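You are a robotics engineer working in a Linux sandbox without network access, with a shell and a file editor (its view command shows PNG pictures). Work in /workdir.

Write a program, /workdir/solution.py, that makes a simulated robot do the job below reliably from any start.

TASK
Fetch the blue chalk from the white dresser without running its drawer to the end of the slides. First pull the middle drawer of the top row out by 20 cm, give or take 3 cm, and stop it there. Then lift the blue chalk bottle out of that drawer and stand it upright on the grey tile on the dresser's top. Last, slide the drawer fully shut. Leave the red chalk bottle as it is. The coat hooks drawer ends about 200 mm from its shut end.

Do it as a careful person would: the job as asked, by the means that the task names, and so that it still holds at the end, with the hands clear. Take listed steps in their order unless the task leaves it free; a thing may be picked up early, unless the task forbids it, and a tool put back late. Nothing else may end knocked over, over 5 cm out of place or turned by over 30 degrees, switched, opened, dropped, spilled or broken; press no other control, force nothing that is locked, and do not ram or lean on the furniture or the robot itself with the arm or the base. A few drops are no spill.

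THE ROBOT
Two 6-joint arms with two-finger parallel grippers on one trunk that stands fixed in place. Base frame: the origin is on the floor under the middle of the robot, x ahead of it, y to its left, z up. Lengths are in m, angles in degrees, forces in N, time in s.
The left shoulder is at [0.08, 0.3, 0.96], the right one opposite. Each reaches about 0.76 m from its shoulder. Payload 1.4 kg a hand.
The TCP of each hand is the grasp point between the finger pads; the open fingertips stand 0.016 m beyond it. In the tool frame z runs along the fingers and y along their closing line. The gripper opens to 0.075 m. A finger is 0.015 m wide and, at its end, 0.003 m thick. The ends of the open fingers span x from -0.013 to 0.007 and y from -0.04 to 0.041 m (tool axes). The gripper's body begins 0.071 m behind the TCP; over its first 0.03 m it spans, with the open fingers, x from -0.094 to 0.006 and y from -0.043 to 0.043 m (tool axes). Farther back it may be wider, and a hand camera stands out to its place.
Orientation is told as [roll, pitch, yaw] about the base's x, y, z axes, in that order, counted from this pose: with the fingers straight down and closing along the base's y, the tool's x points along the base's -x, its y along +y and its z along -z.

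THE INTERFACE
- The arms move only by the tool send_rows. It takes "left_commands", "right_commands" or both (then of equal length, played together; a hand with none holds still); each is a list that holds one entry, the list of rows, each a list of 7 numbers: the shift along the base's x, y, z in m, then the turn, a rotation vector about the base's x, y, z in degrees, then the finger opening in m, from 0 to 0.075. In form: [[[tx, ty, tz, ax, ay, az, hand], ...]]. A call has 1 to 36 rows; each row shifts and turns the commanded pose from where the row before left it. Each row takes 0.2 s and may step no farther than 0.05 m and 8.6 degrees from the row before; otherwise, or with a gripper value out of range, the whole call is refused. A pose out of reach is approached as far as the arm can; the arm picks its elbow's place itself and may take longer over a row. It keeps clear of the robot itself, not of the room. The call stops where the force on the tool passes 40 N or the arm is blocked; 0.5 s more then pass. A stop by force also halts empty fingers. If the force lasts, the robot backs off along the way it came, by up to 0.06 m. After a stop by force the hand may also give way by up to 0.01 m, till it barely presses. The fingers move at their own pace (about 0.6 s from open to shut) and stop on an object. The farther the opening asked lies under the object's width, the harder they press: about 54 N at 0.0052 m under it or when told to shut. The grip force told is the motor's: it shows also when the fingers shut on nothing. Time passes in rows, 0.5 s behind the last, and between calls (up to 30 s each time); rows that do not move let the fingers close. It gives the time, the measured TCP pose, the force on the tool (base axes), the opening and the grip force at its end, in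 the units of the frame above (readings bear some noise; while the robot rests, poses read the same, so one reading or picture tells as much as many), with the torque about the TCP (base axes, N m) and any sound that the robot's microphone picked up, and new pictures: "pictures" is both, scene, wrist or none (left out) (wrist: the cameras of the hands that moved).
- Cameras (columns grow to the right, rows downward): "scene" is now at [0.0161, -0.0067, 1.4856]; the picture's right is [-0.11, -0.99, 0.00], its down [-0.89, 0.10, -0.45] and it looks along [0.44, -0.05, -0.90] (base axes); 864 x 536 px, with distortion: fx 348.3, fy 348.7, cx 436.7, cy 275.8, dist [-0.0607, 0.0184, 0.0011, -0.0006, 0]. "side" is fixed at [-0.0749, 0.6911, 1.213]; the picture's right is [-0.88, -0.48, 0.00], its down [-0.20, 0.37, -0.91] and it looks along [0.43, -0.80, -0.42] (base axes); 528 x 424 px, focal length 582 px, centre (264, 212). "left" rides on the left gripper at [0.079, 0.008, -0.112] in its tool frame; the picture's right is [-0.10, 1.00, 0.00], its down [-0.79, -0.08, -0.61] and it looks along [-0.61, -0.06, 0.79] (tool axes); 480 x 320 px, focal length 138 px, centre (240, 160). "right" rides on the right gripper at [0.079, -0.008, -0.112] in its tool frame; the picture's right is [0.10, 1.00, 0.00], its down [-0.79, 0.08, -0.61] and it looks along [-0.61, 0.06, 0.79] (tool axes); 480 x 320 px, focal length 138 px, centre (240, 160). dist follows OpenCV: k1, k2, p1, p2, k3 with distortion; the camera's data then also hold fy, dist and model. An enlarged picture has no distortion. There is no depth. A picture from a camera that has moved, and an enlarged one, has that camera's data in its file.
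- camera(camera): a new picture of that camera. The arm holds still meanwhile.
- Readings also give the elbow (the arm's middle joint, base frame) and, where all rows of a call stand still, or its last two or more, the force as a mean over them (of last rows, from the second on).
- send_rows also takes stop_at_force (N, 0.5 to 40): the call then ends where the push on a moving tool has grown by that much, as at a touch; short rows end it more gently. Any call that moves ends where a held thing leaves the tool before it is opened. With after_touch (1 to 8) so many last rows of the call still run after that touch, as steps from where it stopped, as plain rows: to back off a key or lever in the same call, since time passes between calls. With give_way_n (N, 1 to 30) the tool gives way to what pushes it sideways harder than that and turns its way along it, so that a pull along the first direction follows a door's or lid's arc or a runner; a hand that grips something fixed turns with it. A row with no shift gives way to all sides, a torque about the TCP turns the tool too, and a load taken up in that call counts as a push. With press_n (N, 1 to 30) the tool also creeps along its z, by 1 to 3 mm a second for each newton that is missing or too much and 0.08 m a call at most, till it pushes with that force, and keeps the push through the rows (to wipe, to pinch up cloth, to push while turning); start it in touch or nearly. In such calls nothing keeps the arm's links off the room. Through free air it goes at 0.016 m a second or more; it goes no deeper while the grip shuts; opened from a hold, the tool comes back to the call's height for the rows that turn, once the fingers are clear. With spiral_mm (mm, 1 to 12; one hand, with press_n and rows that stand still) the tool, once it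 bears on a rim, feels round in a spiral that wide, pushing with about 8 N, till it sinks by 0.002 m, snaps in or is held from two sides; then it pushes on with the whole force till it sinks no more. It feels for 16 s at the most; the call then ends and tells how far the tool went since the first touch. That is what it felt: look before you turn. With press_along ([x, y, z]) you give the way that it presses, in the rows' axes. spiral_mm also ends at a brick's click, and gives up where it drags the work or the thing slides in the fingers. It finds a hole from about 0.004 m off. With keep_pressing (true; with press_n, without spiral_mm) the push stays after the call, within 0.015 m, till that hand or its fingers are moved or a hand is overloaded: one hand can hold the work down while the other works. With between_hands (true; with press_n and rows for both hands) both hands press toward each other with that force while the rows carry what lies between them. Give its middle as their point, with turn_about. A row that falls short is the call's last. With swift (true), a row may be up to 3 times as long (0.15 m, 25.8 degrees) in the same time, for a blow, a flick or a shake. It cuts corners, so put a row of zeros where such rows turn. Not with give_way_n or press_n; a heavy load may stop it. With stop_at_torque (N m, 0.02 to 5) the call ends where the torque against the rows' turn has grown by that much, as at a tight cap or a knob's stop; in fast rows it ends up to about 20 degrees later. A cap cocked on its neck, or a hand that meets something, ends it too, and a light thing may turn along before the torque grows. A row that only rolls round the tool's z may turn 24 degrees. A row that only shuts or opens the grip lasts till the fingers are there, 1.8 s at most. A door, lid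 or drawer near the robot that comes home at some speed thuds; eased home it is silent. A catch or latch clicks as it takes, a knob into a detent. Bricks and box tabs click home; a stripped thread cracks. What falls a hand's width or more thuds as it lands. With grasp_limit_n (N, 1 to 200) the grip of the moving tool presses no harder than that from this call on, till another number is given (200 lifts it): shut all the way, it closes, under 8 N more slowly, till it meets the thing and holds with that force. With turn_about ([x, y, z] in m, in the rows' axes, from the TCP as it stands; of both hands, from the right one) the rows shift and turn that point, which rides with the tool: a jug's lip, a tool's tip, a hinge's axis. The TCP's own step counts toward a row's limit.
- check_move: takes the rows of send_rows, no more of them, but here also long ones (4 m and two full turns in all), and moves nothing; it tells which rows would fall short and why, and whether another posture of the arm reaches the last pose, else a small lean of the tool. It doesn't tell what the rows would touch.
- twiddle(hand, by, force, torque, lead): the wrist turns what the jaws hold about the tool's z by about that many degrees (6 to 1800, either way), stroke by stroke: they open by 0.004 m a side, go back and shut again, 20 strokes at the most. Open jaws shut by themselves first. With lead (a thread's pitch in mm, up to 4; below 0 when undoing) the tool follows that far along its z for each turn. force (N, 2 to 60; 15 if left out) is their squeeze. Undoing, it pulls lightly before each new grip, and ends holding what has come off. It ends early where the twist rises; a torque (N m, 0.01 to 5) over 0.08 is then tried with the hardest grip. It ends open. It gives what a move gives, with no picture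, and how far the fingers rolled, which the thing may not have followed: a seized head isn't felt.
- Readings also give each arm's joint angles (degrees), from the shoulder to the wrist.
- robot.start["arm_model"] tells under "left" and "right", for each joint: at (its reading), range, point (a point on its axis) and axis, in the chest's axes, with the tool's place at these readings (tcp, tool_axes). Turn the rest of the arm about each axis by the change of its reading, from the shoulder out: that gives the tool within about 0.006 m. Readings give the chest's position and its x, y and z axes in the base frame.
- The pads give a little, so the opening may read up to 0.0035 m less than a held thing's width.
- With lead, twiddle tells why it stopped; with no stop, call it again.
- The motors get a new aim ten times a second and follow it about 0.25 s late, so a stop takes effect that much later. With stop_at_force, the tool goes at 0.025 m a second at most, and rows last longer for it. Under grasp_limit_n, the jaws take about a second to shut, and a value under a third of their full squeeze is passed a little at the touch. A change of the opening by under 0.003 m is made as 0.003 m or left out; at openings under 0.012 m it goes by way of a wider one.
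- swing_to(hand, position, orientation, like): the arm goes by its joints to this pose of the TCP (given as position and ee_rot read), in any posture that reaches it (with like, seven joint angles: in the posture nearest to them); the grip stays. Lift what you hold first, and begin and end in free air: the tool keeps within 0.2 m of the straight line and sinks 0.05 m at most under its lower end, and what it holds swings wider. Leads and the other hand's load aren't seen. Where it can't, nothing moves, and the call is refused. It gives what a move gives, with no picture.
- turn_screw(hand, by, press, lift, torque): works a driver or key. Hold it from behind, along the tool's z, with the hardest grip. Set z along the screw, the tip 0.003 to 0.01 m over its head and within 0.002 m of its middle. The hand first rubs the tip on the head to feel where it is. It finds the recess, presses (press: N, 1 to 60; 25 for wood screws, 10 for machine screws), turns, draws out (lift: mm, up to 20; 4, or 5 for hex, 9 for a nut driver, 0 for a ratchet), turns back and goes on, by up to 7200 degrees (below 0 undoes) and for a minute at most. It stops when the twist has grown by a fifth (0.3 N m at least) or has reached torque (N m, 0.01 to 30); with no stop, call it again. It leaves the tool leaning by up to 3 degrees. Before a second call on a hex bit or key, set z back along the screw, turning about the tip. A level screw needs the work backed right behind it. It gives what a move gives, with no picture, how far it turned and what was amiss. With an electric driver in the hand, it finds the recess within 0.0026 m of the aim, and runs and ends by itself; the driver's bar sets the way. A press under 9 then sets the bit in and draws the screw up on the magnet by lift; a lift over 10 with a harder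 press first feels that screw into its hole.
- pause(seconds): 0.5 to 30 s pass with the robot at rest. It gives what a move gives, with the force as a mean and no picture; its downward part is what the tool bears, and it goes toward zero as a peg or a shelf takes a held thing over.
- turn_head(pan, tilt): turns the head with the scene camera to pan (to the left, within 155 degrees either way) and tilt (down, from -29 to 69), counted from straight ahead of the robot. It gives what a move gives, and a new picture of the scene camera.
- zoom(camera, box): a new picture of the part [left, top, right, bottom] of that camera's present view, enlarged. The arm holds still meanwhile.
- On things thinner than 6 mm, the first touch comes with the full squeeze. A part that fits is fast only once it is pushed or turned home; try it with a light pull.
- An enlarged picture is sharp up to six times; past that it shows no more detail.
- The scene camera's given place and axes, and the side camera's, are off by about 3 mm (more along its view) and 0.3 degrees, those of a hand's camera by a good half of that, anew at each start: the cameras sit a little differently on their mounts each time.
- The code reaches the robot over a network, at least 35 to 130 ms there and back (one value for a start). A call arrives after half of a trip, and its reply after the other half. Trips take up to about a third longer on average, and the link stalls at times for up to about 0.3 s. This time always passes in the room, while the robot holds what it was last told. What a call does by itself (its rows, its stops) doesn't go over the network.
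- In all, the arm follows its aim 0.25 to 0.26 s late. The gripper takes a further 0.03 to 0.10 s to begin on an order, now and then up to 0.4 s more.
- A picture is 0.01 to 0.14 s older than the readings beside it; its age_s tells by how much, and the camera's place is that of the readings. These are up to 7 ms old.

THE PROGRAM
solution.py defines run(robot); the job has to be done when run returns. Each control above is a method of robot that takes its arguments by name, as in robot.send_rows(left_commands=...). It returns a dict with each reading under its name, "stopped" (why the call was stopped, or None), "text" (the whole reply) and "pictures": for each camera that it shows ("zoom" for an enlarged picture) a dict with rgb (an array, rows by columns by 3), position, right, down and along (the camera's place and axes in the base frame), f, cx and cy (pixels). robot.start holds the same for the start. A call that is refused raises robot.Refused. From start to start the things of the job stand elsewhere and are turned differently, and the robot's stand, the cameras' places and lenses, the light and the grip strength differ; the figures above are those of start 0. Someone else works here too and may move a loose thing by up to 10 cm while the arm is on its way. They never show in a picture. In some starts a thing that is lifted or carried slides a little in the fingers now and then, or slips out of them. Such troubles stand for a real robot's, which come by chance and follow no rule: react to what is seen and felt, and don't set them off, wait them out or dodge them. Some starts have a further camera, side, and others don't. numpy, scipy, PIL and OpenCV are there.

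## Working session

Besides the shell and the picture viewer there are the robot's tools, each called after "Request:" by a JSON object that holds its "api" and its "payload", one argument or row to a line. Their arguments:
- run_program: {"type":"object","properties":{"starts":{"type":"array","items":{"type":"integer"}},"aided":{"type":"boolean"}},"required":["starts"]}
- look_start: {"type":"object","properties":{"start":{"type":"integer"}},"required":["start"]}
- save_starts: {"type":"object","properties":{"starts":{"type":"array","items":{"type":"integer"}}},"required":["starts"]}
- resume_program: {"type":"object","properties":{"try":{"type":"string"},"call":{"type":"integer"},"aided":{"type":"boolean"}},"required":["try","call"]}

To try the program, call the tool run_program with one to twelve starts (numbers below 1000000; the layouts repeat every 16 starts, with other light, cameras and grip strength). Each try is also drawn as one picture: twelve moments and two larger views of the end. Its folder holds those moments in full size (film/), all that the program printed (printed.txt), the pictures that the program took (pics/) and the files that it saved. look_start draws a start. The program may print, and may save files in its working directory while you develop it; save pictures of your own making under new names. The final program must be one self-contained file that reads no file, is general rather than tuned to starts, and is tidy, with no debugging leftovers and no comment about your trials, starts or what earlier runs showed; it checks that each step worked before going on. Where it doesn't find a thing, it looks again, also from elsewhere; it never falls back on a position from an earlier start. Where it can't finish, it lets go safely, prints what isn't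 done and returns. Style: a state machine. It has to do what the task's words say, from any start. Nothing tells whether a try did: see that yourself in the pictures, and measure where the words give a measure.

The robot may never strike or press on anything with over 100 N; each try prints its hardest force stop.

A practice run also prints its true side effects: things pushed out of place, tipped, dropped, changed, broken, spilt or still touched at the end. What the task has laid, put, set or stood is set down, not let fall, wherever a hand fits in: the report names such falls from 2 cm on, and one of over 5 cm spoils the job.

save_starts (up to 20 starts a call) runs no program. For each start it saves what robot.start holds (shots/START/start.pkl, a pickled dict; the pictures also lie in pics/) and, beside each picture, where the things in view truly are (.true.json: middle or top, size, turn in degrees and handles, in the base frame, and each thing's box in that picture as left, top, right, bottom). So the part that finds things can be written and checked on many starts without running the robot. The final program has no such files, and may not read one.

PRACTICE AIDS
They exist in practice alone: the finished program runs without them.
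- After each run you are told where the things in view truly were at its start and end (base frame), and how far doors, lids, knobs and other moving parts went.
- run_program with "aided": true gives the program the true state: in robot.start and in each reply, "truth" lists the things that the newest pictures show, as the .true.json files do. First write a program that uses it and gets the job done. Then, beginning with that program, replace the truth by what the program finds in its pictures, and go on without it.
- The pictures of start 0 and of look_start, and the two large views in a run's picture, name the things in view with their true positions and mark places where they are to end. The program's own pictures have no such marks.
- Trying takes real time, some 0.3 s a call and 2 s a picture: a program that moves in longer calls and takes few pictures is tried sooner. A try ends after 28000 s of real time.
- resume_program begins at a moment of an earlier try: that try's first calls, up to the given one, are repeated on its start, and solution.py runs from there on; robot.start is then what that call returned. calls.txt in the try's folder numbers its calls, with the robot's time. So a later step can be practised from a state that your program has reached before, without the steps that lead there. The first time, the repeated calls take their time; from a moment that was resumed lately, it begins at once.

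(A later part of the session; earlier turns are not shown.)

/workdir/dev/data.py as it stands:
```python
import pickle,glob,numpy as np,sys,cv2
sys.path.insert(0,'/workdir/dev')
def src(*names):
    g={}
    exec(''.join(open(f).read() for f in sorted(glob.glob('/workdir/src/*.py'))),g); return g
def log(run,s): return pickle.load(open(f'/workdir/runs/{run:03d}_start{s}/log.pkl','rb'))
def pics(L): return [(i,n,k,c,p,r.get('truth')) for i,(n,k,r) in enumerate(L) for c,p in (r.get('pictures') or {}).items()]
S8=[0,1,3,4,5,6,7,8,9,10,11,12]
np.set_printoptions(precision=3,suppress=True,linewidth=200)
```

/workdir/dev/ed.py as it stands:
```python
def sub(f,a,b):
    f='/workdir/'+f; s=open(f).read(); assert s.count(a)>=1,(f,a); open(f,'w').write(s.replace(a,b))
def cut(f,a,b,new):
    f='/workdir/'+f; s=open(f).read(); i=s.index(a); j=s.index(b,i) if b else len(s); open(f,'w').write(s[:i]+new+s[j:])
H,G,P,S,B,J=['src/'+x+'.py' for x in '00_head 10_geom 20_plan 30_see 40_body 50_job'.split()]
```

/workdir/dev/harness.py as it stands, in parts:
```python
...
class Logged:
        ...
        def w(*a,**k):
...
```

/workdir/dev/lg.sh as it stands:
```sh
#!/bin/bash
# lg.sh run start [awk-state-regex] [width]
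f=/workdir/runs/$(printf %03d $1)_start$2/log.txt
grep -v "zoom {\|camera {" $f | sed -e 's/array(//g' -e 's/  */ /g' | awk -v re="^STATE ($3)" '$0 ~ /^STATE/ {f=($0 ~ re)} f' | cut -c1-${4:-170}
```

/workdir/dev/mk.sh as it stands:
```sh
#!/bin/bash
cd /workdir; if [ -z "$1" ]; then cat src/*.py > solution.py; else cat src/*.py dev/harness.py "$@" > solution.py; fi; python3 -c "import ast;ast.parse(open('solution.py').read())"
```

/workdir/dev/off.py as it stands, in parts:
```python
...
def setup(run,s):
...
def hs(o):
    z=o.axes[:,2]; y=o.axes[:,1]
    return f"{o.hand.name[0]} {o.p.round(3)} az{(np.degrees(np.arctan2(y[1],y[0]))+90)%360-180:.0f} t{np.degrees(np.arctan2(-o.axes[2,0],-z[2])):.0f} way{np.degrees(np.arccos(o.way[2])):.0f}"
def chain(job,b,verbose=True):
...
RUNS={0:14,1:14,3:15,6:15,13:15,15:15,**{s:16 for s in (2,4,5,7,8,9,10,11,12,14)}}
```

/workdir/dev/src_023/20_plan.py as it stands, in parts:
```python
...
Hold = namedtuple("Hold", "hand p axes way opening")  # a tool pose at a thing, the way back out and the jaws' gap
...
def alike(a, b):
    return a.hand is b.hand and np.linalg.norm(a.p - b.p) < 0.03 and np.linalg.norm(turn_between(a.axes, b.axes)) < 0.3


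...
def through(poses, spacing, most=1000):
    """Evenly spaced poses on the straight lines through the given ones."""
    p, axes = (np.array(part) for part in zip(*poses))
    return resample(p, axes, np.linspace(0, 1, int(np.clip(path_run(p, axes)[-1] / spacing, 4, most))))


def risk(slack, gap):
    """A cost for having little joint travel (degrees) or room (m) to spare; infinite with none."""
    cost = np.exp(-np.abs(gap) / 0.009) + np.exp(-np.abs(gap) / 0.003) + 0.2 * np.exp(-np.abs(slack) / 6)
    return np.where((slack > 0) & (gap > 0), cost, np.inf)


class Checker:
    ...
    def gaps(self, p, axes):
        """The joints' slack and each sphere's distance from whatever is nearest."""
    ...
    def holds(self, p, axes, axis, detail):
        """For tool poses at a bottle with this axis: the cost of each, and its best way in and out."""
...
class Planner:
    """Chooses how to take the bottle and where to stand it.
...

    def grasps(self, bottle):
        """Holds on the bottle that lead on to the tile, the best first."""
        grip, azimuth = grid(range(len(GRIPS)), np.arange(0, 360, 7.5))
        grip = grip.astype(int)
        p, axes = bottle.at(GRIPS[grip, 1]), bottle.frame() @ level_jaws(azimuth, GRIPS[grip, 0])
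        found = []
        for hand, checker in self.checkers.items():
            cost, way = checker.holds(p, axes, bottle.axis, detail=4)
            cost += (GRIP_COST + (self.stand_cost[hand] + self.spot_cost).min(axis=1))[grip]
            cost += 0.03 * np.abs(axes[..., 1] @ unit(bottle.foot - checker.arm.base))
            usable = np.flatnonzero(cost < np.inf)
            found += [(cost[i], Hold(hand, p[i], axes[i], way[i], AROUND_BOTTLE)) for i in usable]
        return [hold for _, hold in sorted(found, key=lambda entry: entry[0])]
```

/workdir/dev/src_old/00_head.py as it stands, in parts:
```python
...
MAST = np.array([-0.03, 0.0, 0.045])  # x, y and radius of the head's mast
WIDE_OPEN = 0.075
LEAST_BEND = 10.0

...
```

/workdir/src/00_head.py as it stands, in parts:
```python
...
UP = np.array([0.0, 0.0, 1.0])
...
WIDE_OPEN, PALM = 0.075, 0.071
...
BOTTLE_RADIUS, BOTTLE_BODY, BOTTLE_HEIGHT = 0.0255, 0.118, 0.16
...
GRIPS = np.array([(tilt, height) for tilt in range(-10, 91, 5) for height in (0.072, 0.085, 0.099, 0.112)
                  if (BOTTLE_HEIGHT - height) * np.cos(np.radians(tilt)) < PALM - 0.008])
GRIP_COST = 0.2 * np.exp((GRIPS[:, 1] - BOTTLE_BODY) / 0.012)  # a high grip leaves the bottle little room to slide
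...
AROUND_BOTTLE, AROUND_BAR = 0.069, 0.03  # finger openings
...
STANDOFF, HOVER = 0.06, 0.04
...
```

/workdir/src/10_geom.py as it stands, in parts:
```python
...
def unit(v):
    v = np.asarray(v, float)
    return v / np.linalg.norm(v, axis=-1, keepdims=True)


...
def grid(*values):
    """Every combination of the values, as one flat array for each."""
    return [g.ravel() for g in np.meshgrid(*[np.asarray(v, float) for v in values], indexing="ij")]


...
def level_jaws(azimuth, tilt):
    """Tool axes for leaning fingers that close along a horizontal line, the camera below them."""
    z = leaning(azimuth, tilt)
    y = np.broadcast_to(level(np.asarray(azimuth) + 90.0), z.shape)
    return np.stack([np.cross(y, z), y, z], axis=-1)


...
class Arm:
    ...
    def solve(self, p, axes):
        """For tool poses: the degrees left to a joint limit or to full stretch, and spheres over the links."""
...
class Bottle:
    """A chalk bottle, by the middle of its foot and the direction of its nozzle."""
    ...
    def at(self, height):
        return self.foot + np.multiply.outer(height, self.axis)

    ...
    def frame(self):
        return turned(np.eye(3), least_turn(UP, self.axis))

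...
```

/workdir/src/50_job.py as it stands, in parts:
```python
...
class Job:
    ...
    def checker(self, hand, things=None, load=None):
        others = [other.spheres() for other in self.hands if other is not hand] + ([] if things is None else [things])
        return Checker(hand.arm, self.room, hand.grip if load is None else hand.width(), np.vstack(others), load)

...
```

```bash
cd /workdir && cat > dev/lean6.py <<'EOF'
import sys; sys.path.insert(0,'/workdir/dev')
from off import *
np.set_printoptions(precision=3,suppress=True,linewidth=220)
for run,s in ((25,122),(21,42),(21,58),(25,119),(25,105),(25,118)):
    job=setup(run,s); pl=Planner(job.hands,job.room); gs=pl.grasps(job.bottle)
    print(s,job.room.opening,job.bottle.foot,len(gs))
    shown=[]
    for h in gs:
        if any(alike(h,o) for o in shown): continue
        shown.append(h)
        ch=pl.checkers[h.hand]; ps,axs=through([(h.p+STANDOFF*h.way,h.axes),(h.p,h.axes)],.004)
        sl,g=ch.gaps(ps,axs); c=risk(sl,g.min(axis=1)).max(); g=g.min(axis=0)*1000
        print('  ',hs(h),'slack %.1f..%.1f'%(sl[0],sl[-1]),'motor %.0f mid %.0f knuckle %.0f hand %.0f (#%d) risk %.2f'%(min(g[:2].min(),g[3:8].min()),g[2],g[8],g[14:].min(),g[14:].argmin(),c))
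        if len(shown)>2: break
EOF
python3 dev/lean6.py; dev/lg.sh 25 122 'grasp|carry' 170 | tail -32 | head -24; dev/lg.sh 25 104 'grasp|carry' 170 | tail -14
```

```text
122 0.2082 [0.512 0.347 0.593] 15
   l [0.512 0.347 0.705] az75 t85 way12 slack 3.3..3.0 motor 11 mid 14 knuckle 12 hand 5 (#9) risk 0.89
   l [0.512 0.347 0.665] az0 t55 way75 slack 16.8..27.2 motor 3 mid 18 knuckle 6 hand 7 (#27) risk 1.03
   l [0.512 0.347 0.705] az45 t65 way12 slack 40.8..35.9 motor 44 mid 14 knuckle 10 hand 1 (#23) risk 1.57
42 0.2072 [0.497 0.343 0.593] 16
   l [0.497 0.343 0.665] az0 t55 way75 slack 13.1..23.8 motor 4 mid 17 knuckle 5 hand 7 (#27) risk 0.91
   l [0.497 0.343 0.678] az75 t75 way25 slack 13.2..13.0 motor 14 mid 18 knuckle 19 hand 3 (#9) risk 1.04
   l [0.497 0.343 0.705] az45 t65 way12 slack 40.0..33.8 motor 42 mid 14 knuckle 11 hand 1 (#34) risk 1.75
58 0.207 [0.502 0.342 0.593] 13
   l [0.502 0.342 0.665] az0 t55 way75 slack 14.0..24.7 motor 4 mid 16 knuckle 5 hand 7 (#27) risk 0.87
   l [0.502 0.342 0.678] az75 t75 way25 slack 13.2..13.0 motor 14 mid 18 knuckle 19 hand 4 (#9) risk 0.98
   l [0.502 0.342 0.705] az45 t65 way12 slack 40.0..34.7 motor 42 mid 13 knuckle 11 hand 0 (#34) risk 1.91
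119 0.2151 [ 0.454 -0.087  0.593] 37
   l [ 0.454 -0.087  0.705] az-105 t65 way37 slack 25.6..27.5 motor 3 mid 49 knuckle 46 hand 4 (#9) risk 1.11
   l [ 0.454 -0.087  0.665] az-112 t70 way87 slack 7.8..19.2 motor 2 mid 21 knuckle 9 hand 5 (#3) risk 1.43
   r [ 0.454 -0.087  0.705] az68 t-10 way0 slack 8.2..12.2 motor 5 mid 78 knuckle 87 hand 6 (#18) risk 0.85
105 0.2115 [0.516 0.036 0.593] 53
   l [0.516 0.036 0.678] az45 t75 way12 slack 4.7..1.7 motor 33 mid 20 knuckle 20 hand 10 (#9) risk 0.44
   r [0.516 0.036 0.678] az60 t55 way75 slack 51.3..50.6 motor 13 mid 29 knuckle 22 hand 8 (#9) risk 0.51
   r [0.516 0.036 0.705] az-30 t70 way0 slack 20.0..20.0 motor 24 mid 5 knuckle 19 hand 3 (#34) risk 1.06
118 0.2188 [ 0.362 -0.053  0.593] 289
   l [ 0.362 -0.053  0.705] az-105 t80 way12 slack 15.0..16.5 motor 10 mid 44 knuckle 8 hand 9 (#4) risk 0.52
   l [ 0.362 -0.053  0.705] az-105 t60 way12 slack 32.8..33.6 motor 10 mid 59 knuckle 58 hand 9 (#9) risk 0.42
   r [ 0.362 -0.053  0.705] az98 t65 way12 slack 24.9..25.8 motor 7 mid 43 knuckle 45 hand 7 (#16) risk 0.57
 [120] t169.5 l n7 d[ 16. 4. -36.] a[-0. -0. 4.] g0.069 -> [0.4137, 0.3269, 0.7041] [-1.2, -54.7, -20.2] lag [ 1. -2. -4.] F [-0.2, 2.0, 4.5] w 0.0686 0.1 
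 [121] t171.1 l n5 d[ 16. 10. -13.] a[-0. 0. 7.] g0.069 -> [0.4276, 0.3376, 0.6905] [-1.9, -54.7, -12.9] lag [ 3. -3. -3.] F [-1.5, -0.1, -0.5] w 0.0686 0.1 
 SEE match_bottle (B[0.5124 0.347 0.593 ][-0. 0. 1.], B[0.511 0.348 0.593][-0.007 0.004 1. ])
 ERR [([-1.7, 9.8, 7.1]), [-2. , 0. , -0.1]))]
 [123] t173.1 l n6 d[10. 0. -4.] a[-0. -0. 6.] g0.069 -> [0.4377, 0.3381, 0.6864] [-1.8, -55.1, -6.6] lag [ 3. -4. -3.] F [-1.2, 0.9, 2.7] w 0.0686 0.1 
 [124] t174.7 l n5 d[ 6. -1. -2.] a[-0. 0. 4.] g0.069 -> [0.445, 0.3374, 0.6857] [-2.1, -55.3, -2.3] lag [ 2. -4. -4.] F [-1.1, -0.6, 5.3] w 0.0686 0.1 
 [125] t176.1 l n4 d[ 2. 0. -2.] a[0. 0. 2.] g0.069 -> [0.4499, 0.3386, 0.6856] [-1.5, -55.3, -0.1] lag [-0. -5. -6.] F [-2.9, 1.5, 2.1] w 0.0686 0.1 
 SEE match_bottle (B[0.5124 0.347 0.593 ][-0. 0. 1.], B[0.5115 0.3475 0.5928][-0.004 0.002 1. ])
 ERR [([-2.8, 9.6, 7.9]), [-1.7, 0.3, 0.3]))]
 [127] t177.6 l n3 d[-4. -1. -2.] a[-0. 0. 0.] g0.069 -> [0.4473, 0.3372, 0.6824] [-1.7, -55.2, 0.0] lag [-1. -4. -5.] F [0.9, 1.3, 1.7] w 0.0686 0.0 
 [128] t179.2 l n5 d[15. 0. -4.] a[-0. -0. 0.] g0.069 -> [0.4621, 0.3373, 0.6798] [-2.4, -55.5, 0.8] lag [-1. -4. -6.] F [-1.7, 0.2, 3.7] w 0.0686 0.1 
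 [129] t180.6 l n4 d[13. 0. -4.] a[ 0. 0. -0.] g0.069 -> [0.4753, 0.3379, 0.6768] [-2.5, -55.6, 0.8] lag [-1. -4. -7.] F [-1.5, 0.9, 2.4] w 0.0686 0.1 
 SEE match_bottle (B[0.5124 0.347 0.593 ][-0. 0. 1.], B[0.513 0.3462 0.593 ][-0.003 0.003 1. ])
 ERR [([-2.6, 10. , 7.6]), [-1.9, 0.5, 0.3]))]
 [131] t182.4 l n5 d[21. -1. -7.] a[ 0. 0. -0.] g0.069 -> [0.4957, 0.3365, 0.669] [-2.2, -55.3, 0.4] lag [-0. -4. -6.] F [-1.0, 1.1, 2.6] w 0.0686 0.0 
 [132] t183.8 l n4 d[ 9. 1. -2.] a[-0. -0. -0.] g0.069 -> [0.5043, 0.338, 0.6679] [-2.3, -55.6, 0.4] lag [-0. -4. -7.] F [-2.0, 0.4, 3.7] w 0.0686 0.0 
 [133] t185.2 l n1 d[0. 0. 0.] a[0. 0. 0.] g0.000 -> [0.5035, 0.3378, 0.6666] [-2.4, -55.2, 0.7] lag [ 1. -4. -6.] F [-3.1, 0.1, 2.9] w 0.0509 34.3 
 [134] t186.8 l n5 d[11. 1. 14.] a[ 0. -3. 0.] g0.000 -> [0.5042, 0.3377, 0.6672] [-2.3, -55.3, 0.6] lag [10. -3. 8.] F [-0.5, 0.9, -5.0] w 0.0509 34.0 
 [135] t188.2 l n4 d[6. 1. 8.] a[ 0. -1. -0.] g0.000 -> [0.504, 0.3377, 0.6677] [-2.3, -55.3, 0.7] lag [17. -2. 15.] F [1.2, 0.5, -6.0] w 0.0509 34.7 
 [136] t189.4 l n3 d[5. 1. 6.] a[ 0. -1. 0.] g0.000 -> [0.5059, 0.3377, 0.6707] [-2.3, -55.6, 0.7] lag [19. -1. 18.] F [0.0, 0.1, -1.5] w 0.0509 34.2 
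 END grasp opening 0.2082 bottle None held B[ 0.0575 -0.0006 0.0419][-0.816 0. -0.578] hold H left [0.512 0.347 0.665] az-0 t55 way75 T[0.6582 0.5371 0.849 ] err [([-2.6,
STATE carry cpu11
 [137] t192.5 l n4 d[-8. -8. 4.] a[-0. 0. 0.] g0.000 -> [0.4982, 0.3317, 0.6745] [-2.2, -55.3, 0.6] lag [19. -3. 19.] F [2.9, 1.1, -7.0] w 0.0509 34.5 
 [138] t194.2 l n5 d[-11. -12. 7.] a[ 0. -0. -4.] g0.000 -> [0.4879, 0.3208, 0.6839] [-2.5, -55.9, -2.1] lag [18. -4. 16.] F [0.2, 0.1, -6.4] w 0.0509 34.6 
 [67] t89.9 r n1 d[0. 0. 0.] a[0. 0. 0.] g0.000 -> [0.4979, 0.0105, 0.6664] [-0.7, -52.9, 61.5] lag [-4. 2. -6.] F [-0.1, -1.4, 3.3] w 0.0504 31.5 
 [68] t91.5 r n5 d[ 8. 5. 14.] a[ 1. -2. 0.] g0.000 -> [0.4984, 0.011, 0.6675] [-0.8, -53.0, 61.5] lag [4. 6. 7.] F [-0.3, -0.4, -3.2] w 0.0504 31.5 
 [69] t92.9 r n4 d[5. 3. 8.] a[ 1. -1. -0.] g0.000 -> [0.4984, 0.0109, 0.6676] [-0.8, -53.1, 61.4] lag [ 8. 9. 15.] F [1.4, 0.8, -5.7] w 0.0504 31.7 
 [70] t94.2 r n3 d[3. 2. 6.] a[ 0. -1. -0.] g0.000 -> [0.4987, 0.0098, 0.6676] [-0.9, -52.9, 61.4] lag [12. 12. 21.] F [1.9, 1.9, -3.4] w 0.0504 31.7 
 [71] t95.4 r n3 d[3. 2. 5.] a[ 0. -1. -0.] g0.000 -> [0.4983, 0.0106, 0.6687] [-0.9, -52.9, 61.4] lag [15. 13. 25.] F [3.5, 2.2, -5.5] w 0.0504 31.1 
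 [72] t96.6 r n3 d[3. 2. 5.] a[ 0. -1. 0.] g0.000 -> [0.5007, 0.0116, 0.6729] [-1.3, -53.3, 61.7] lag [15. 13. 26.] F [2.4, 0.2, -6.5] w 0.0504 31.4 
 END grasp opening 0.2113 bottle None held B[0.0573 0.0012 0.0451][-0.769 -0.002 -0.639] hold H right [0.497 0.003 0.665] az60 t50 way50 T[0.625 0.0474 0.849 ] err [([ 3.
STATE carry cpu5
 [73] t98.5 r n4 d[-8. -0. 12.] a[ 0. -3. -0.] g0.000 -> [0.4946, 0.0123, 0.6856] [-5.6, -54.6, 65.2] lag [13. 13. 25.] F [3.0, 2.3, -6.2] w 0.0504 32.0 
 [74] t100.5 r n7 d[-35. 2. 54.] a[-1. -0. 8.] g0.000 -> [0.4667, 0.0155, 0.7426] [-7.2, -55.1, 73.7] lag [ 7. 11. 22.] F [3.7, 2.9, -5.2] w 0.0504 31.8 
 [75] t102.6 r n7 d[ -3. 9. 134.] a[ 0. 1. -8.] g0.000 -> [0.4605, 0.0254, 0.8724] [-5.1, -53.8, 64.9] lag [10. 11. 26.] F [-0.3, -0.5, -4.4] w 0.0504 31.9 
 [76] t105.0 r n9 d[144. 15. 90.] a[ 3. 4. -27.] g0.000 -> [0.6045, 0.0473, 0.97] [0.0, -54.3, 33.4] lag [10. 4. 19.] F [-13.9, -8.2, -6.5] w 0.0504 31.5 
 [77] t106.2 r n3 d[ 4. -6. -8.] a[-1. 1. -1.] g0.000 -> [0.6098, 0.0407, 0.9615] [-0.1, -52.7, 32.6] lag [ 9. 4. 20.] F [-12.5, -7.7, -6.5] w 0.0504 31.3 
 END carry opening 0.2113 bottle None held B[0.0573 0.0012 0.0451][-0.769 -0.002 -0.639] hold H right [0.615 0.04 0.922] az32 t50 way58 T[0.625 0.0474 0.849 ] err [([ 3.4
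```

```bash
cd /workdir && cat > dev/lean7.py <<'EOF'
import sys; sys.path.insert(0,'/workdir/dev')
from off import *
import time
np.set_printoptions(precision=3,suppress=True,linewidth=220)
def show(ch,h):
    ps,axs=through([(h.p+STANDOFF*h.way,h.axes),(h.p,h.axes)],.004)
    sl,g=ch.gaps(ps,axs); c=risk(sl,g.min(axis=1)).max(); g=g.min(axis=0)*1000
    return hs(h)+' slack %.1f'%(sl.min())+' motor %.0f mid %.0f knuckle %.0f hand %.0f (#%d) risk %.2f'%(min(g[:2].min(),g[3:8].min()),g[2],g[8],g[14:].min(),g[14:].argmin(),c)
for run,s in ((25,122),(21,42),(21,58),(25,119),(16,7),(25,104),(25,105),(25,118),(15,13),(16,5),(16,2)):
    job=setup(run,s); pl=Planner(job.hands,job.room); b=job.bottle; gs=pl.grasps(b)
    print(s)
    shown=[]
    for h in gs:
        if any(alike(h,o) for o in shown): continue
        shown.append(h); ch=pl.checkers[h.hand]
        y=h.axes[:,1]; az=np.degrees(np.arctan2(y[1],y[0]))-90; t=np.degrees(np.arctan2(-h.axes[2,0],-h.axes[2,2])); ht=h.p[2]-b.foot[2]
        A,T,Hh=grid(az+np.linspace(-5,5,5),t+np.linspace(-3,3,5),np.clip(ht+np.linspace(-.008,.008,5),.068,.112))
        ok=(BOTTLE_HEIGHT-Hh)*np.cos(np.radians(T))<PALM-.008; A,T,Hh=A[ok],T[ok],Hh[ok]
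        p,ax=b.at(Hh),level_jaws(A,T); c,w=ch.holds(p,ax,UP,4); i=c.argmin()
        print('  ',show(ch,h)); print('     ->',show(ch,Hold(h.hand,p[i],ax[i],w[i],0)))
        if len(shown)>1: break
EOF
python3 dev/lean7.py
```

```text
122
   l [0.512 0.347 0.705] az75 t85 way12 slack 3.0 motor 11 mid 14 knuckle 12 hand 5 (#9) risk 0.89
     -> l [0.512 0.347 0.701] az75 t85 way12 slack 3.0 motor 7 mid 14 knuckle 10 hand 6 (#9) risk 0.80
   l [0.512 0.347 0.665] az0 t55 way75 slack 16.8 motor 3 mid 18 knuckle 6 hand 7 (#27) risk 1.03
     -> l [0.512 0.347 0.665] az2 t56 way62 slack 16.1 motor 9 mid 19 knuckle 9 hand 5 (#23) risk 0.75
42
   l [0.497 0.343 0.665] az0 t55 way75 slack 13.1 motor 4 mid 17 knuckle 5 hand 7 (#27) risk 0.91
     -> l [0.497 0.343 0.665] az2 t56 way62 slack 12.4 motor 10 mid 18 knuckle 8 hand 5 (#23) risk 0.72
   l [0.497 0.343 0.678] az75 t75 way25 slack 13.0 motor 14 mid 18 knuckle 19 hand 3 (#9) risk 1.04
     -> l [0.497 0.343 0.67 ] az72 t74 way25 slack 14.5 motor 18 mid 13 knuckle 11 hand 7 (#32) risk 0.62
58
   l [0.502 0.342 0.665] az0 t55 way75 slack 14.0 motor 4 mid 16 knuckle 5 hand 7 (#27) risk 0.87
     -> l [0.502 0.342 0.665] az2 t56 way62 slack 13.3 motor 10 mid 18 knuckle 8 hand 6 (#23) risk 0.71
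   l [0.502 0.342 0.678] az75 t75 way25 slack 13.0 motor 14 mid 18 knuckle 19 hand 4 (#9) risk 0.98
     -> l [0.502 0.342 0.67 ] az72 t74 way25 slack 14.5 motor 17 mid 12 knuckle 10 hand 6 (#32) risk 0.67
119
   l [ 0.454 -0.087  0.705] az-105 t65 way37 slack 25.6 motor 3 mid 49 knuckle 46 hand 4 (#9) risk 1.11
     -> l [ 0.454 -0.087  0.705] az-105 t64 way37 slack 27.1 motor 4 mid 50 knuckle 49 hand 3 (#9) risk 1.09
   l [ 0.454 -0.087  0.665] az-112 t70 way87 slack 7.8 motor 2 mid 21 knuckle 9 hand 5 (#3) risk 1.43
     -> l [ 0.454 -0.087  0.661] az-112 t70 way87 slack 7.0 motor 5 mid 22 knuckle 9 hand 5 (#3) risk 0.83
7
   r [ 0.46  -0.086  0.705] az0 t5 way0 slack 37.3 motor 10 mid 86 knuckle 102 hand 2 (#39) risk 1.24
     -> r [ 0.46  -0.086  0.705] az0 t4 way0 slack 33.1 motor 5 mid 81 knuckle 98 hand 2 (#34) risk 1.21
   l [ 0.46  -0.086  0.665] az-112 t70 way87 slack 1.9 motor -0 mid 15 knuckle 3 hand 3 (#3) risk inf
     -> l [ 0.46  -0.086  0.661] az-112 t70 way87 slack 1.1 motor 3 mid 17 knuckle 3 hand 3 (#3) risk 1.22
104
   r [0.497 0.003 0.665] az60 t50 way50 slack 53.1 motor 10 mid 38 knuckle 23 hand 8 (#34) risk 0.52
     -> r [0.497 0.003 0.661] az58 t47 way50 slack 52.9 motor 8 mid 39 knuckle 27 hand 8 (#34) risk 0.48
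   l [0.497 0.003 0.678] az-52 t35 way62 slack 55.2 motor 10 mid 62 knuckle 72 hand 6 (#34) risk 0.69
     -> l [0.497 0.003 0.674] az-55 t38 way62 slack 55.2 motor 9 mid 62 knuckle 62 hand 10 (#23) risk 0.43
105
   l [0.516 0.036 0.678] az45 t75 way12 slack 1.7 motor 33 mid 20 knuckle 20 hand 10 (#9) risk 0.44
     -> l [0.516 0.036 0.686] az42 t75 way12 slack 13.0 motor 31 mid 13 knuckle 14 hand 12 (#9) risk 0.30
   r [0.516 0.036 0.678] az60 t55 way75 slack 50.6 motor 13 mid 29 knuckle 22 hand 8 (#9) risk 0.51
     -> r [0.516 0.036 0.674] az58 t55 way75 slack 48.8 motor 16 mid 21 knuckle 15 hand 12 (#9) risk 0.29
118
   l [ 0.362 -0.053  0.705] az-105 t80 way12 slack 15.0 motor 10 mid 44 knuckle 8 hand 9 (#4) risk 0.52
     -> l [ 0.362 -0.053  0.705] az-105 t80 way12 slack 15.0 motor 10 mid 44 knuckle 8 hand 9 (#4) risk 0.52
   l [ 0.362 -0.053  0.705] az-105 t60 way12 slack 32.8 motor 10 mid 59 knuckle 58 hand 9 (#9) risk 0.42
     -> l [ 0.362 -0.053  0.705] az-102 t63 way12 slack 31.4 motor 16 mid 50 knuckle 45 hand 9 (#9) risk 0.41
13
   l [ 0.359 -0.014  0.705] az-52 t-5 way0 slack 18.2 motor 11 mid 77 knuckle 90 hand 7 (#34) risk 0.59
     -> l [ 0.359 -0.014  0.705] az-52 t-7 way0 slack 14.4 motor 8 mid 74 knuckle 86 hand 9 (#34) risk 0.46
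   r [ 0.359 -0.014  0.705] az52 t-5 way0 slack 28.0 motor 9 mid 77 knuckle 90 hand 7 (#34) risk 0.58
     -> r [ 0.359 -0.014  0.705] az55 t-7 way0 slack 24.3 motor 9 mid 76 knuckle 88 hand 8 (#15) risk 0.46
5
   l [ 0.426 -0.047  0.705] az-98 t65 way50 slack 27.4 motor 10 mid 39 knuckle 33 hand 9 (#2) risk 0.40
     -> l [ 0.426 -0.047  0.705] az-98 t64 way50 slack 28.9 motor 11 mid 41 knuckle 37 hand 10 (#2) risk 0.38
   l [ 0.426 -0.047  0.692] az-90 t35 way37 slack 57.7 motor 33 mid 61 knuckle 75 hand 7 (#9) risk 0.56
     -> l [ 0.426 -0.047  0.7  ] az-90 t32 way12 slack 58.1 motor 39 mid 71 knuckle 87 hand 7 (#9) risk 0.56
2
   r [0.419 0.03  0.705] az98 t65 way37 slack 27.2 motor 13 mid 38 knuckle 34 hand 8 (#16) risk 0.50
     -> r [0.419 0.03  0.705] az98 t64 way37 slack 28.7 motor 13 mid 40 knuckle 38 hand 8 (#23) risk 0.47
   l [0.419 0.03  0.692] az-90 t35 way37 slack 57.0 motor 30 mid 61 knuckle 77 hand 5 (#4) risk 0.71
     -> l [0.419 0.03  0.7  ] az-90 t32 way0 slack 61.1 motor 36 mid 71 knuckle 88 hand 5 (#4) risk 0.71
```

```bash
cd /workdir && cat > dev/e3.py <<'EOF'
import sys; sys.path.insert(0,'/workdir/dev')
from ed import *
cut(P,'    def grasps(self, bottle):',None,'''    def grasps(self, bottle):
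        """Holds on the bottle that lead on to the tile, the best first; the search is finer around the best."""
        row, azimuth = grid(range(len(GRIPS)), np.arange(0, 360, 7.5))
        finer = np.column_stack(grid([0], [-2.5, 0, 2.5], [-1.5, 0, 1.5], [-0.004, 0, 0.004]))
        found = []
        for hand in self.checkers:
            onward = GRIP_COST + (self.stand_cost[hand] + self.spot_cost).min(axis=1)
            grips = np.c_[onward[row.astype(int)], azimuth, GRIPS[row.astype(int)]]
            best = np.argsort(self.takes(hand, bottle, grips)[0])[:25]
            cost, p, axes, way = self.takes(hand, bottle, np.vstack([grips, *(grips[best, None] + finer)]))
            usable = np.flatnonzero(cost < np.inf)
            found += [(cost[i], Hold(hand, p[i], axes[i], way[i], AROUND_BOTTLE)) for i in usable]
        return [hold for _, hold in sorted(found, key=lambda entry: entry[0])]

    def takes(self, hand, bottle, grips):
        """Costs, poses and ways in for grips on the bottle, given as: cost from there on, azimuth, tilt, height."""
        checker, (onward, azimuth, tilt, height) = self.checkers[hand], grips.T
        p, axes = bottle.at(np.minimum(height, GRIPS[:, 1].max())), bottle.frame() @ level_jaws(azimuth, tilt)
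        cost, way = checker.holds(p, axes, bottle.axis, detail=4)
        cramped = 0.5 * np.exp(-np.abs(checker.arm.solve(p, axes)[0]) / 4)  # no joint travel is left for corrections
        sideways = 0.03 * np.abs(axes[..., 1] @ unit(bottle.foot - checker.arm.base))
        return np.where(under_palm(tilt, height), cost + onward + cramped + sideways, np.inf), p, axes, way
''')
EOF
cp src/20_plan.py dev/20_plan_025.bak; python3 dev/e3.py; grep -n "PALM\|GRIPS\b" src/*.py
```

```text
src/00_head.py:28:WIDE_OPEN, PALM = 0.075, 0.071
src/00_head.py:61:GRIPS = np.array([(tilt, height) for tilt in range(-10, 91, 5) for height in (0.072, 0.085, 0.099, 0.112)
src/00_head.py:62:                  if (BOTTLE_HEIGHT - height) * np.cos(np.radians(tilt)) < PALM - 0.008])
src/00_head.py:63:GRIP_COST = 0.2 * np.exp((GRIPS[:, 1] - BOTTLE_BODY) / 0.012)  # a high grip leaves the bottle little room to slide
src/20_plan.py:208:        self.stand_cost = {hand: np.full((len(GRIPS), len(self.spots)), np.inf) for hand in hands}
src/20_plan.py:210:            for row, (tilt, height) in zip(table, GRIPS):
src/20_plan.py:239:        row, azimuth = grid(range(len(GRIPS)), np.arange(0, 360, 7.5))
src/20_plan.py:244:            grips = np.c_[onward[row.astype(int)], azimuth, GRIPS[row.astype(int)]]
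src/20_plan.py:254:        p, axes = bottle.at(np.minimum(height, GRIPS[:, 1].max())), bottle.frame() @ level_jaws(azimuth, tilt)
```

```bash
cd /workdir && cat > dev/e4.py <<'EOF'
import sys; sys.path.insert(0,'/workdir/dev')
from ed import *
sub(H,'WIDE_OPEN, PALM = 0.075, 0.071','WIDE_OPEN = 0.075\nPALM_ROOM = 0.063  # how far behind the TCP the bottle\'s nozzle may reach')
sub(H,'< PALM - 0.008])','< PALM_ROOM])')
sub(P,'''        p, axes = bottle.at(np.minimum(height, GRIPS[:, 1].max())), bottle.frame() @ level_jaws(azimuth, tilt)
''','''        fits = (height <= GRIPS[:, 1].max()) & ((BOTTLE_HEIGHT - height) * np.cos(np.radians(tilt)) < PALM_ROOM)
        p, axes = bottle.at(height), bottle.frame() @ level_jaws(azimuth, tilt)
''')
sub(P,'np.where(under_palm(tilt, height), cost','np.where(fits, cost')
sub(P,'''        row, azimuth = grid(range(len(GRIPS)), np.arange(0, 360, 7.5))
        finer''','''        row, azimuth = grid(range(len(GRIPS)), np.arange(0, 360, 7.5))
        row = row.astype(int)
        finer''')
sub(P,'np.c_[onward[row.astype(int)], azimuth, GRIPS[row.astype(int)]]','np.c_[onward[row], azimuth, GRIPS[row]]')
EOF
python3 dev/e4.py; cat > dev/lean8.py <<'EOF'
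import sys; sys.path.insert(0,'/workdir/dev')
from off import *
import time
np.set_printoptions(precision=3,suppress=True,linewidth=220)
for run,s in [(r,s) for s,r in sorted(RUNS.items())]+[(25,122),(21,42),(21,58),(25,119),(25,104),(25,105),(25,118)]:
    job=setup(run,s); t=time.time()
    if s in RUNS and s!=10 and job.room.opening<.212:
        job.bottle=Bottle(job.bottle.foot-job.room.inward*(.212-job.room.opening),UP); job.room.opening=.212
    out=chain(job,job.bottle); print(s,'%.0fs'%(time.time()-t),' || '.join(re.sub(r' \[[^\]]*\] az',' az',o) for o in out))
EOF
python3 dev/lean8.py
```

```text
0 3s r az80 t45 way50 (56°,24mm) -> [ 0.595 -0.06   0.849] (41°,63mm) || off 0
1 3s r az72 t54 way62 (44°,23mm) -> [ 0.66  -0.204  0.84 ] (57°,64mm) || r az10 t68 way75 (69°,65mm) -> [ 0.723 -0.034  0.849] (12°,42mm) || off 7
2 3s r az98 t64 way37 (31°,8mm) -> [0.657 0.038 0.849] (17°,78mm) || off 0
3 4s l az-70 t54 way62 (48°,21mm) -> [ 0.566 -0.046  0.84 ] (53°,74mm) || r az18 t84 way87 (39°,44mm) -> [ 0.765 -0.013  0.849] (1°,28mm) || off 28
4 3s l az-95 t56 way50 (36°,11mm) -> [0.69  0.255 0.849] (38°,96mm) || off 0
5 4s l az-98 t64 way50 (32°,10mm) -> [0.613 0.059 0.84 ] (82°,87mm) || r az32 t60 way62 (38°,60mm) -> [ 0.71  -0.112  0.849] (22°,51mm) || off 0
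6 3s l az-100 t68 way12 (29°,7mm) -> [0.716 0.035 0.849] (13°,65mm) || off 14
7 2s l az-112 t70 way87 (17°,3mm) -> [0.674 0.033 0.849] (46°,47mm) || off 0
8 3s l az-55 t38 way62 (56°,11mm) -> [0.609 0.049 0.849] (8°,77mm) || off 14
9 2s l az42 t76 way12 (12°,12mm) -> [0.749 0.029 0.849] (7°,36mm) || off 21
10 2s l az2 t56 way62 (24°,10mm) -> [0.658 0.531 0.849] (41°,56mm) || off 0
11 2s l az-62 t45 way50 (43°,20mm) -> [0.659 0.124 0.849] (16°,72mm) || off 0
12 2s l az-62 t38 way50 (57°,14mm) -> [0.646 0.224 0.849] (15°,85mm) || off 7
13 4s l az-52 t-6 way0 (20°,8mm) -> [ 0.404 -0.019  0.593] (19°,17mm) || r az80 t48 way25 (53°,26mm) -> [ 0.619 -0.05   0.849] (30°,96mm) || off 0
14 3s l az-100 t60 way12 (32°,8mm) -> [0.666 0.049 0.84 ] (33°,96mm) || r az30 t70 way75 (30°,50mm) -> [ 0.743 -0.086  0.849] (15°,38mm) || off 7
15 4s l az-58 t40 way62 (60°,14mm) -> [0.569 0.048 0.84 ] (44°,68mm) || r az32 t74 way75 (63°,50mm) -> [ 0.733 -0.016  0.849] (8°,43mm) || off 14
122 2s l az2 t56 way62 (24°,9mm) -> [0.658 0.537 0.849] (39°,56mm) || off 0
42 2s l az2 t56 way62 (20°,10mm) -> [0.644 0.533 0.849] (51°,56mm) || off 0
58 2s l az2 t56 way62 (21°,10mm) -> [0.648 0.533 0.849] (48°,56mm) || off 0
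119 2s l az-112 t70 way87 (19°,5mm) -> [0.676 0.032 0.849] (44°,44mm) || off 0
104 2s l az-55 t38 way62 (55°,10mm) -> [0.612 0.053 0.849] (7°,77mm) || off 14
105 2s l az42 t75 way12 (13°,13mm) -> [0.745 0.026 0.849] (7°,32mm) || off 21
118 3s l az-105 t80 way12 (16°,8mm) -> [0.74  0.022 0.849] (17°,37mm) || off 0
```

```bash
cd /workdir && grep -l "random\|rng" dev/*.py; cat $(grep -l "random\|rng" dev/q*.py | tail -1) | head -50; nproc; dev/mk.sh dev/none.py
```

```text
dev/q10.py
dev/q12.py
dev/t2.py
from off import *
from multiprocessing import Pool
import copy
base=setup(16,2)
def one(seed):
    rng=np.random.default_rng(seed); job=base; old=job.room
    r=Room([rng.choice([.467,.517,.567]),rng.choice([-.05,0,.05]),0],0.); r.opening=.211; r.clutter,r.free=old.clutter,old.free
    bd,bs=rng.uniform(.108,.245),rng.uniform(-.07,.07)
    while True:
        td,ts=rng.uniform(.09,.33),rng.uniform(-.12,.2); m=r.world([td,ts,TILE_Z])
        if m[0]<.79 and r.room_on_top(m[None])[0]>.1: break
    r.tile=Tile(m,rng.uniform(0,90)); j=copy.copy(job); j.room=r; j.failed_holds=[]
    b=Bottle(r.world([bd-r.opening,bs,FLOOR_Z]),UP); pl=Planner(j.hands,r); gaps=[]
    for h in j.hands: h.grip=AROUND_BOTTLE
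    res='LOOP'
    for k in range(4):
        j.bottle=b; holds=pl.grasps(b)
        try: hold,path=j.approach(holds,b.spheres())
        except Trouble: res='NOWAY' if holds else 'NOGRASP'; break
        held=b.in_tool(hold.p,hold.axes); c=j.checker(hold.hand,load=held.spheres()); c.balls=np.vstack([hand_spheres(.051),held.spheres()])
        st=c.roomier(hold.p+.008*UP,hold.axes); out=None
        for q in pl.places(hold.hand,held)[:12]:
            out=c.route(st,c.over(q))
            if out: break
        if not out: res='NOCARRY'; break
        gaps+=[path.gap.min(),out.gap.min()]; b=Bottle(held.in_base(q.p,q.axes).foot,UP)
        if r.tile.margin(b.foot)>BOTTLE_RADIUS and b.foot[2]>.84: res='ok'; break
    return res,k+1,min(gaps,default=0),r.origin[:2].round(2),round(bd,3),round(bs,2),round(td,2),round(ts,2)
R=Pool(4).map(one,range(120))
print(Counter((r[0],r[1]) for r in R))
for r in R:
    if r[0]!='ok' or r[2]<.003: print(r[0],r[1],f'{r[2]*1000:.0f}mm',*r[3:])
2
```

Request:
{"api": "run_program", "payload": {
  "starts": [119,122,135,138,120,121]
}}

```text
start 119: the program ran to its end; ended at 190 s after 136 calls; force stops 0; side effects: none; picture: runs/026_start119/film.png
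truly, at the start (base frame, m): coat hooks drawer middle [0.747, -0.05, 0.645], slid to 0.0 (shut 0.0, open 0.32); floor tile middle [0.683, 0.035, 0.844], turned 24.0 degrees; paint tin middle [0.711, 0.371, 0.901], turned -92.0 degrees; wall tile middle [0.696, -0.528, 0.85], turned -89.0 degrees; wall tile middle [0.696, -0.53, 0.864], turned -91.0 degrees; wood filler tub middle [0.71, 0.512, 0.882], turned -88.0 degrees; wall tile middle [0.696, -0.529, 0.843], turned -90.0 degrees; wall tile middle [0.696, -0.531, 0.857], turned -91.0 degrees; chalk bottle middle [0.77, -0.23, 0.92], turned -90.0 degrees; rosettes drawer middle [0.747, 0.386, 0.645], slid to 0.0 (shut 0.0, open 0.32); paint tin middle [0.834, 0.37, 0.901], turned -86.0 degrees; wall tile middle [0.786, -0.529, 0.857], turned -94.0 degrees; wall tile middle [0.785, -0.531, 0.864], turned -89.0 degrees
truly, at the end (base frame, m): coat hooks drawer middle [0.747, -0.05, 0.645], slid to -0.0 (shut 0.0, open 0.32); chalk bottle middle [0.686, 0.035, 0.929], turned 7.0 degrees; floor tile middle [0.683, 0.035, 0.844], turned 24.0 degrees
truly, parts that move: coat hooks drawer slides from 0 (shut) to 320 (open) mm: 0 at the start, 0 to 217.3 on the way, -0 at the end; rosettes drawer slides from 0 (shut) to 320 (open) mm: 0 at the start, 0 to 0 on the way, 0 at the end; spare drawer slides from 0 (shut) to 320 (open) mm: 0 at the start, 0 to 0 on the way, 0 at the end
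Done: the blue chalk stands on the tile and the drawer is shut.

start 122: the program ran to its end; ended at 294 s after 205 calls; force stops 0; side effects: none; picture: runs/026_start122/film.png
truly, at the start (base frame, m): coat hooks drawer middle [0.563, 0.493, 0.645], slid to 0.0 (shut 0.0, open 0.32); floor tile middle [0.654, 0.531, 0.844], turned 146.0 degrees; paint tin middle [0.241, 0.765, 0.901], turned -47.0 degrees; wood filler tub middle [0.14, 0.864, 0.882], turned -43.0 degrees; paint tin middle [0.328, 0.851, 0.901], turned -41.0 degrees; rosettes drawer middle [0.255, 0.801, 0.645], slid to 0.0 (shut 0.0, open 0.32); wood filler tub middle [0.225, 0.948, 0.882], turned -41.0 degrees
truly, at the end (base frame, m): coat hooks drawer middle [0.563, 0.493, 0.645], slid to -0.0 (shut 0.0, open 0.32); chalk bottle middle [0.658, 0.533, 0.929], turned -143.0 degrees; floor tile middle [0.654, 0.531, 0.844], turned 146.0 degrees; paint tin middle [0.241, 0.765, 0.901], turned -47.0 degrees; wood filler tub middle [0.14, 0.864, 0.882], turned -43.0 degrees; paint tin middle [0.328, 0.851, 0.901], turned -41.0 degrees; wood filler tub middle [0.225, 0.948, 0.882], turned -41.0 degrees; rosettes drawer middle [0.255, 0.801, 0.645], slid to 0.0 (shut 0.0, open 0.32)
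truly, parts that move: coat hooks drawer slides from 0 (shut) to 320 (open) mm: 0 at the start, 0 to 206.8 on the way, -0 at the end; rosettes drawer slides from 0 (shut) to 320 (open) mm: 0 at the start, 0 to 0 on the way, 0 at the end; spare drawer slides from 0 (shut) to 320 (open) mm: 0 at the start, 0 to 0 on the way, 0 at the end; bulbs drawer slides from 0 (shut) to 320 (open) mm: 0 at the start, 0 to 0 on the way, 0 at the end
Done: the blue chalk stands on the tile and the drawer is shut.

start 135: the program ran to its end; ended at 198 s after 148 calls; force stops 0; side effects: none; picture: runs/026_start135/film.png
truly, at the start (base frame, m): coat hooks drawer middle [0.747, -0.05, 0.645], slid to 0.0 (shut 0.0, open 0.32); floor tile middle [0.683, 0.035, 0.844], turned 24.0 degrees; paint tin middle [0.711, 0.371, 0.901], turned -92.0 degrees; wall tile middle [0.696, -0.528, 0.85], turned -89.0 degrees; wall tile middle [0.696, -0.53, 0.864], turned -91.0 degrees; wood filler tub middle [0.71, 0.512, 0.882], turned -88.0 degrees; wall tile middle [0.696, -0.529, 0.843], turned -90.0 degrees; wall tile middle [0.696, -0.531, 0.857], turned -91.0 degrees; chalk bottle middle [0.77, -0.23, 0.92], turned -90.0 degrees; rosettes drawer middle [0.747, 0.386, 0.645], slid to 0.0 (shut 0.0, open 0.32); paint tin middle [0.834, 0.37, 0.901], turned -86.0 degrees; wall tile middle [0.786, -0.529, 0.857], turned -94.0 degrees; wall tile middle [0.785, -0.531, 0.864], turned -89.0 degrees
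truly, at the end (base frame, m): coat hooks drawer middle [0.747, -0.05, 0.645], slid to -0.0 (shut 0.0, open 0.32); chalk bottle middle [0.691, 0.034, 0.929], turned 6.0 degrees; floor tile middle [0.683, 0.035, 0.844], turned 24.0 degrees
truly, parts that move: coat hooks drawer slides from 0 (shut) to 320 (open) mm: 0 at the start, 0 to 218 on the way, -0 at the end; rosettes drawer slides from 0 (shut) to 320 (open) mm: 0 at the start, 0 to 0 on the way, 0 at the end; spare drawer slides from 0 (shut) to 320 (open) mm: 0 at the start, 0 to 0 on the way, 0 at the end
Done: the blue chalk stands on the tile and the drawer is shut.

start 138: the program ran to its end; ended at 290 s after 199 calls; force stops 0; side effects: none; picture: runs/026_start138/film.png
truly, at the start (base frame, m): coat hooks drawer middle [0.563, 0.493, 0.645], slid to 0.0 (shut 0.0, open 0.32); floor tile middle [0.654, 0.531, 0.844], turned 146.0 degrees; paint tin middle [0.241, 0.765, 0.901], turned -47.0 degrees; wood filler tub middle [0.14, 0.864, 0.882], turned -43.0 degrees; paint tin middle [0.328, 0.851, 0.901], turned -41.0 degrees; rosettes drawer middle [0.255, 0.801, 0.645], slid to 0.0 (shut 0.0, open 0.32); wood filler tub middle [0.225, 0.948, 0.882], turned -41.0 degrees
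truly, at the end (base frame, m): coat hooks drawer middle [0.563, 0.493, 0.645], slid to -0.0 (shut 0.0, open 0.32); chalk bottle middle [0.653, 0.528, 0.929], turned -146.0 degrees; floor tile middle [0.654, 0.531, 0.844], turned 146.0 degrees; paint tin middle [0.241, 0.765, 0.901], turned -47.0 degrees; wood filler tub middle [0.14, 0.864, 0.882], turned -43.0 degrees; paint tin middle [0.328, 0.851, 0.901], turned -41.0 degrees; wood filler tub middle [0.225, 0.948, 0.882], turned -41.0 degrees; rosettes drawer middle [0.255, 0.801, 0.645], slid to 0.0 (shut 0.0, open 0.32)
truly, parts that move: coat hooks drawer slides from 0 (shut) to 320 (open) mm: 0 at the start, 0 to 206.7 on the way, -0 at the end; rosettes drawer slides from 0 (shut) to 320 (open) mm: 0 at the start, 0 to 0 on the way, 0 at the end; spare drawer slides from 0 (shut) to 320 (open) mm: 0 at the start, 0 to 0 on the way, 0 at the end; bulbs drawer slides from 0 (shut) to 320 (open) mm: 0 at the start, 0 to 0 on the way, 0 at the end
Done: the blue chalk stands on the tile and the drawer is shut.

start 120: the program ran to its end; ended at 200 s after 143 calls; force stops 0; side effects: none; picture: runs/026_start120/film.png
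truly, at the start (base frame, m): coat hooks drawer middle [0.697, 0.0, 0.645], slid to 0.0 (shut 0.0, open 0.32); floor tile middle [0.63, 0.049, 0.844], turned -98.0 degrees; chalk bottle middle [0.653, -0.22, 0.92], turned -90.0 degrees; paint tin middle [0.661, 0.421, 0.901], turned -92.0 degrees; wall tile middle [0.646, -0.478, 0.85], turned -89.0 degrees; wall tile middle [0.646, -0.48, 0.864], turned -91.0 degrees; wall tile middle [0.646, -0.481, 0.857], turned -91.0 degrees; wall tile middle [0.646, -0.479, 0.843], turned -90.0 degrees; wood filler tub middle [0.66, 0.562, 0.882], turned -88.0 degrees; wall tile middle [0.736, -0.479, 0.857], turned -94.0 degrees; wall tile middle [0.735, -0.481, 0.864], turned -89.0 degrees; wall tile middle [0.736, -0.478, 0.85], turned -87.0 degrees; wall tile middle [0.736, -0.482, 0.843], turned -94.0 degrees; paint tin middle [0.784, 0.42, 0.901], turned -86.0 degrees; rosettes drawer middle [0.697, 0.436, 0.645], slid to 0.0 (shut 0.0, open 0.32); bulbs drawer middle [0.697, -0.436, 0.645], slid to 0.0 (shut 0.0, open 0.32)
truly, at the end (base frame, m): coat hooks drawer middle [0.697, 0.0, 0.645], slid to -0.0 (shut 0.0, open 0.32); chalk bottle middle [0.615, 0.056, 0.929], turned -84.0 degrees; floor tile middle [0.63, 0.049, 0.844], turned -98.0 degrees; wall tile middle [0.646, -0.48, 0.864], turned -91.0 degrees; wall tile middle [0.646, -0.481, 0.857], turned -91.0 degrees; wall tile middle [0.646, -0.478, 0.85], turned -89.0 degrees; wall tile middle [0.646, -0.479, 0.843], turned -90.0 degrees; paint tin middle [0.661, 0.421, 0.901], turned -92.0 degrees; wood filler tub middle [0.66, 0.562, 0.882], turned -88.0 degrees
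truly, parts that move: coat hooks drawer slides from 0 (shut) to 320 (open) mm: 0 at the start, 0 to 212 on the way, -0 at the end; rosettes drawer slides from 0 (shut) to 320 (open) mm: 0 at the start, 0 to 0 on the way, 0 at the end; bulbs drawer slides from 0 (shut) to 320 (open) mm: 0 at the start, 0 to 0 on the way, 0 at the end; spare drawer slides from 0 (shut) to 320 (open) mm: 0 at the start, 0 to 0 on the way, 0 at the end
Done: the blue chalk stands on the tile and the drawer is shut.

start 121: the program ran to its end; ended at 248 s after 189 calls; force stops 0; side effects: none; picture: runs/026_start121/film.png
truly, at the start (base frame, m): coat hooks drawer middle [0.697, 0.0, 0.645], slid to 0.0 (shut 0.0, open 0.32); floor tile middle [0.766, 0.02, 0.844], turned 176.0 degrees; paint tin middle [0.661, 0.421, 0.901], turned -92.0 degrees; wall tile middle [0.646, -0.478, 0.85], turned -89.0 degrees; wall tile middle [0.646, -0.48, 0.864], turned -91.0 degrees; wall tile middle [0.646, -0.481, 0.857], turned -91.0 degrees; wall tile middle [0.646, -0.479, 0.843], turned -90.0 degrees; chalk bottle middle [0.72, -0.173, 0.92], turned -90.0 degrees; wood filler tub middle [0.66, 0.562, 0.882], turned -88.0 degrees; wall tile middle [0.736, -0.479, 0.857], turned -94.0 degrees; wall tile middle [0.735, -0.481, 0.864], turned -89.0 degrees; wall tile middle [0.736, -0.478, 0.85], turned -87.0 degrees; wall tile middle [0.736, -0.482, 0.843], turned -94.0 degrees; bulbs drawer middle [0.697, -0.436, 0.645], slid to 0.0 (shut 0.0, open 0.32); paint tin middle [0.784, 0.42, 0.901], turned -86.0 degrees; rosettes drawer middle [0.697, 0.436, 0.645], slid to 0.0 (shut 0.0, open 0.32)
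truly, at the end (base frame, m): coat hooks drawer middle [0.697, 0.0, 0.645], slid to -0.0 (shut 0.0, open 0.32); chalk bottle middle [0.759, 0.024, 0.929], turned 99.0 degrees; floor tile middle [0.766, 0.02, 0.844], turned 176.0 degrees; wall tile middle [0.646, -0.48, 0.864], turned -91.0 degrees; wall tile middle [0.646, -0.481, 0.857], turned -91.0 degrees; wall tile middle [0.646, -0.478, 0.85], turned -89.0 degrees; wall tile middle [0.646, -0.479, 0.843], turned -90.0 degrees; paint tin middle [0.661, 0.421, 0.901], turned -92.0 degrees; wood filler tub middle [0.66, 0.562, 0.882], turned -88.0 degrees
truly, parts that move: coat hooks drawer slides from 0 (shut) to 320 (open) mm: 0 at the start, 0 to 212.3 on the way, -0 at the end; bulbs drawer slides from 0 (shut) to 320 (open) mm: 0 at the start, 0 to 0 on the way, 0 at the end; rosettes drawer slides from 0 (shut) to 320 (open) mm: 0 at the start, 0 to 0 on the way, 0 at the end; spare drawer slides from 0 (shut) to 320 (open) mm: 0 at the start, 0 to 0 on the way, 0 at the end
Done: the blue chalk stands on the tile and the drawer is shut.
```

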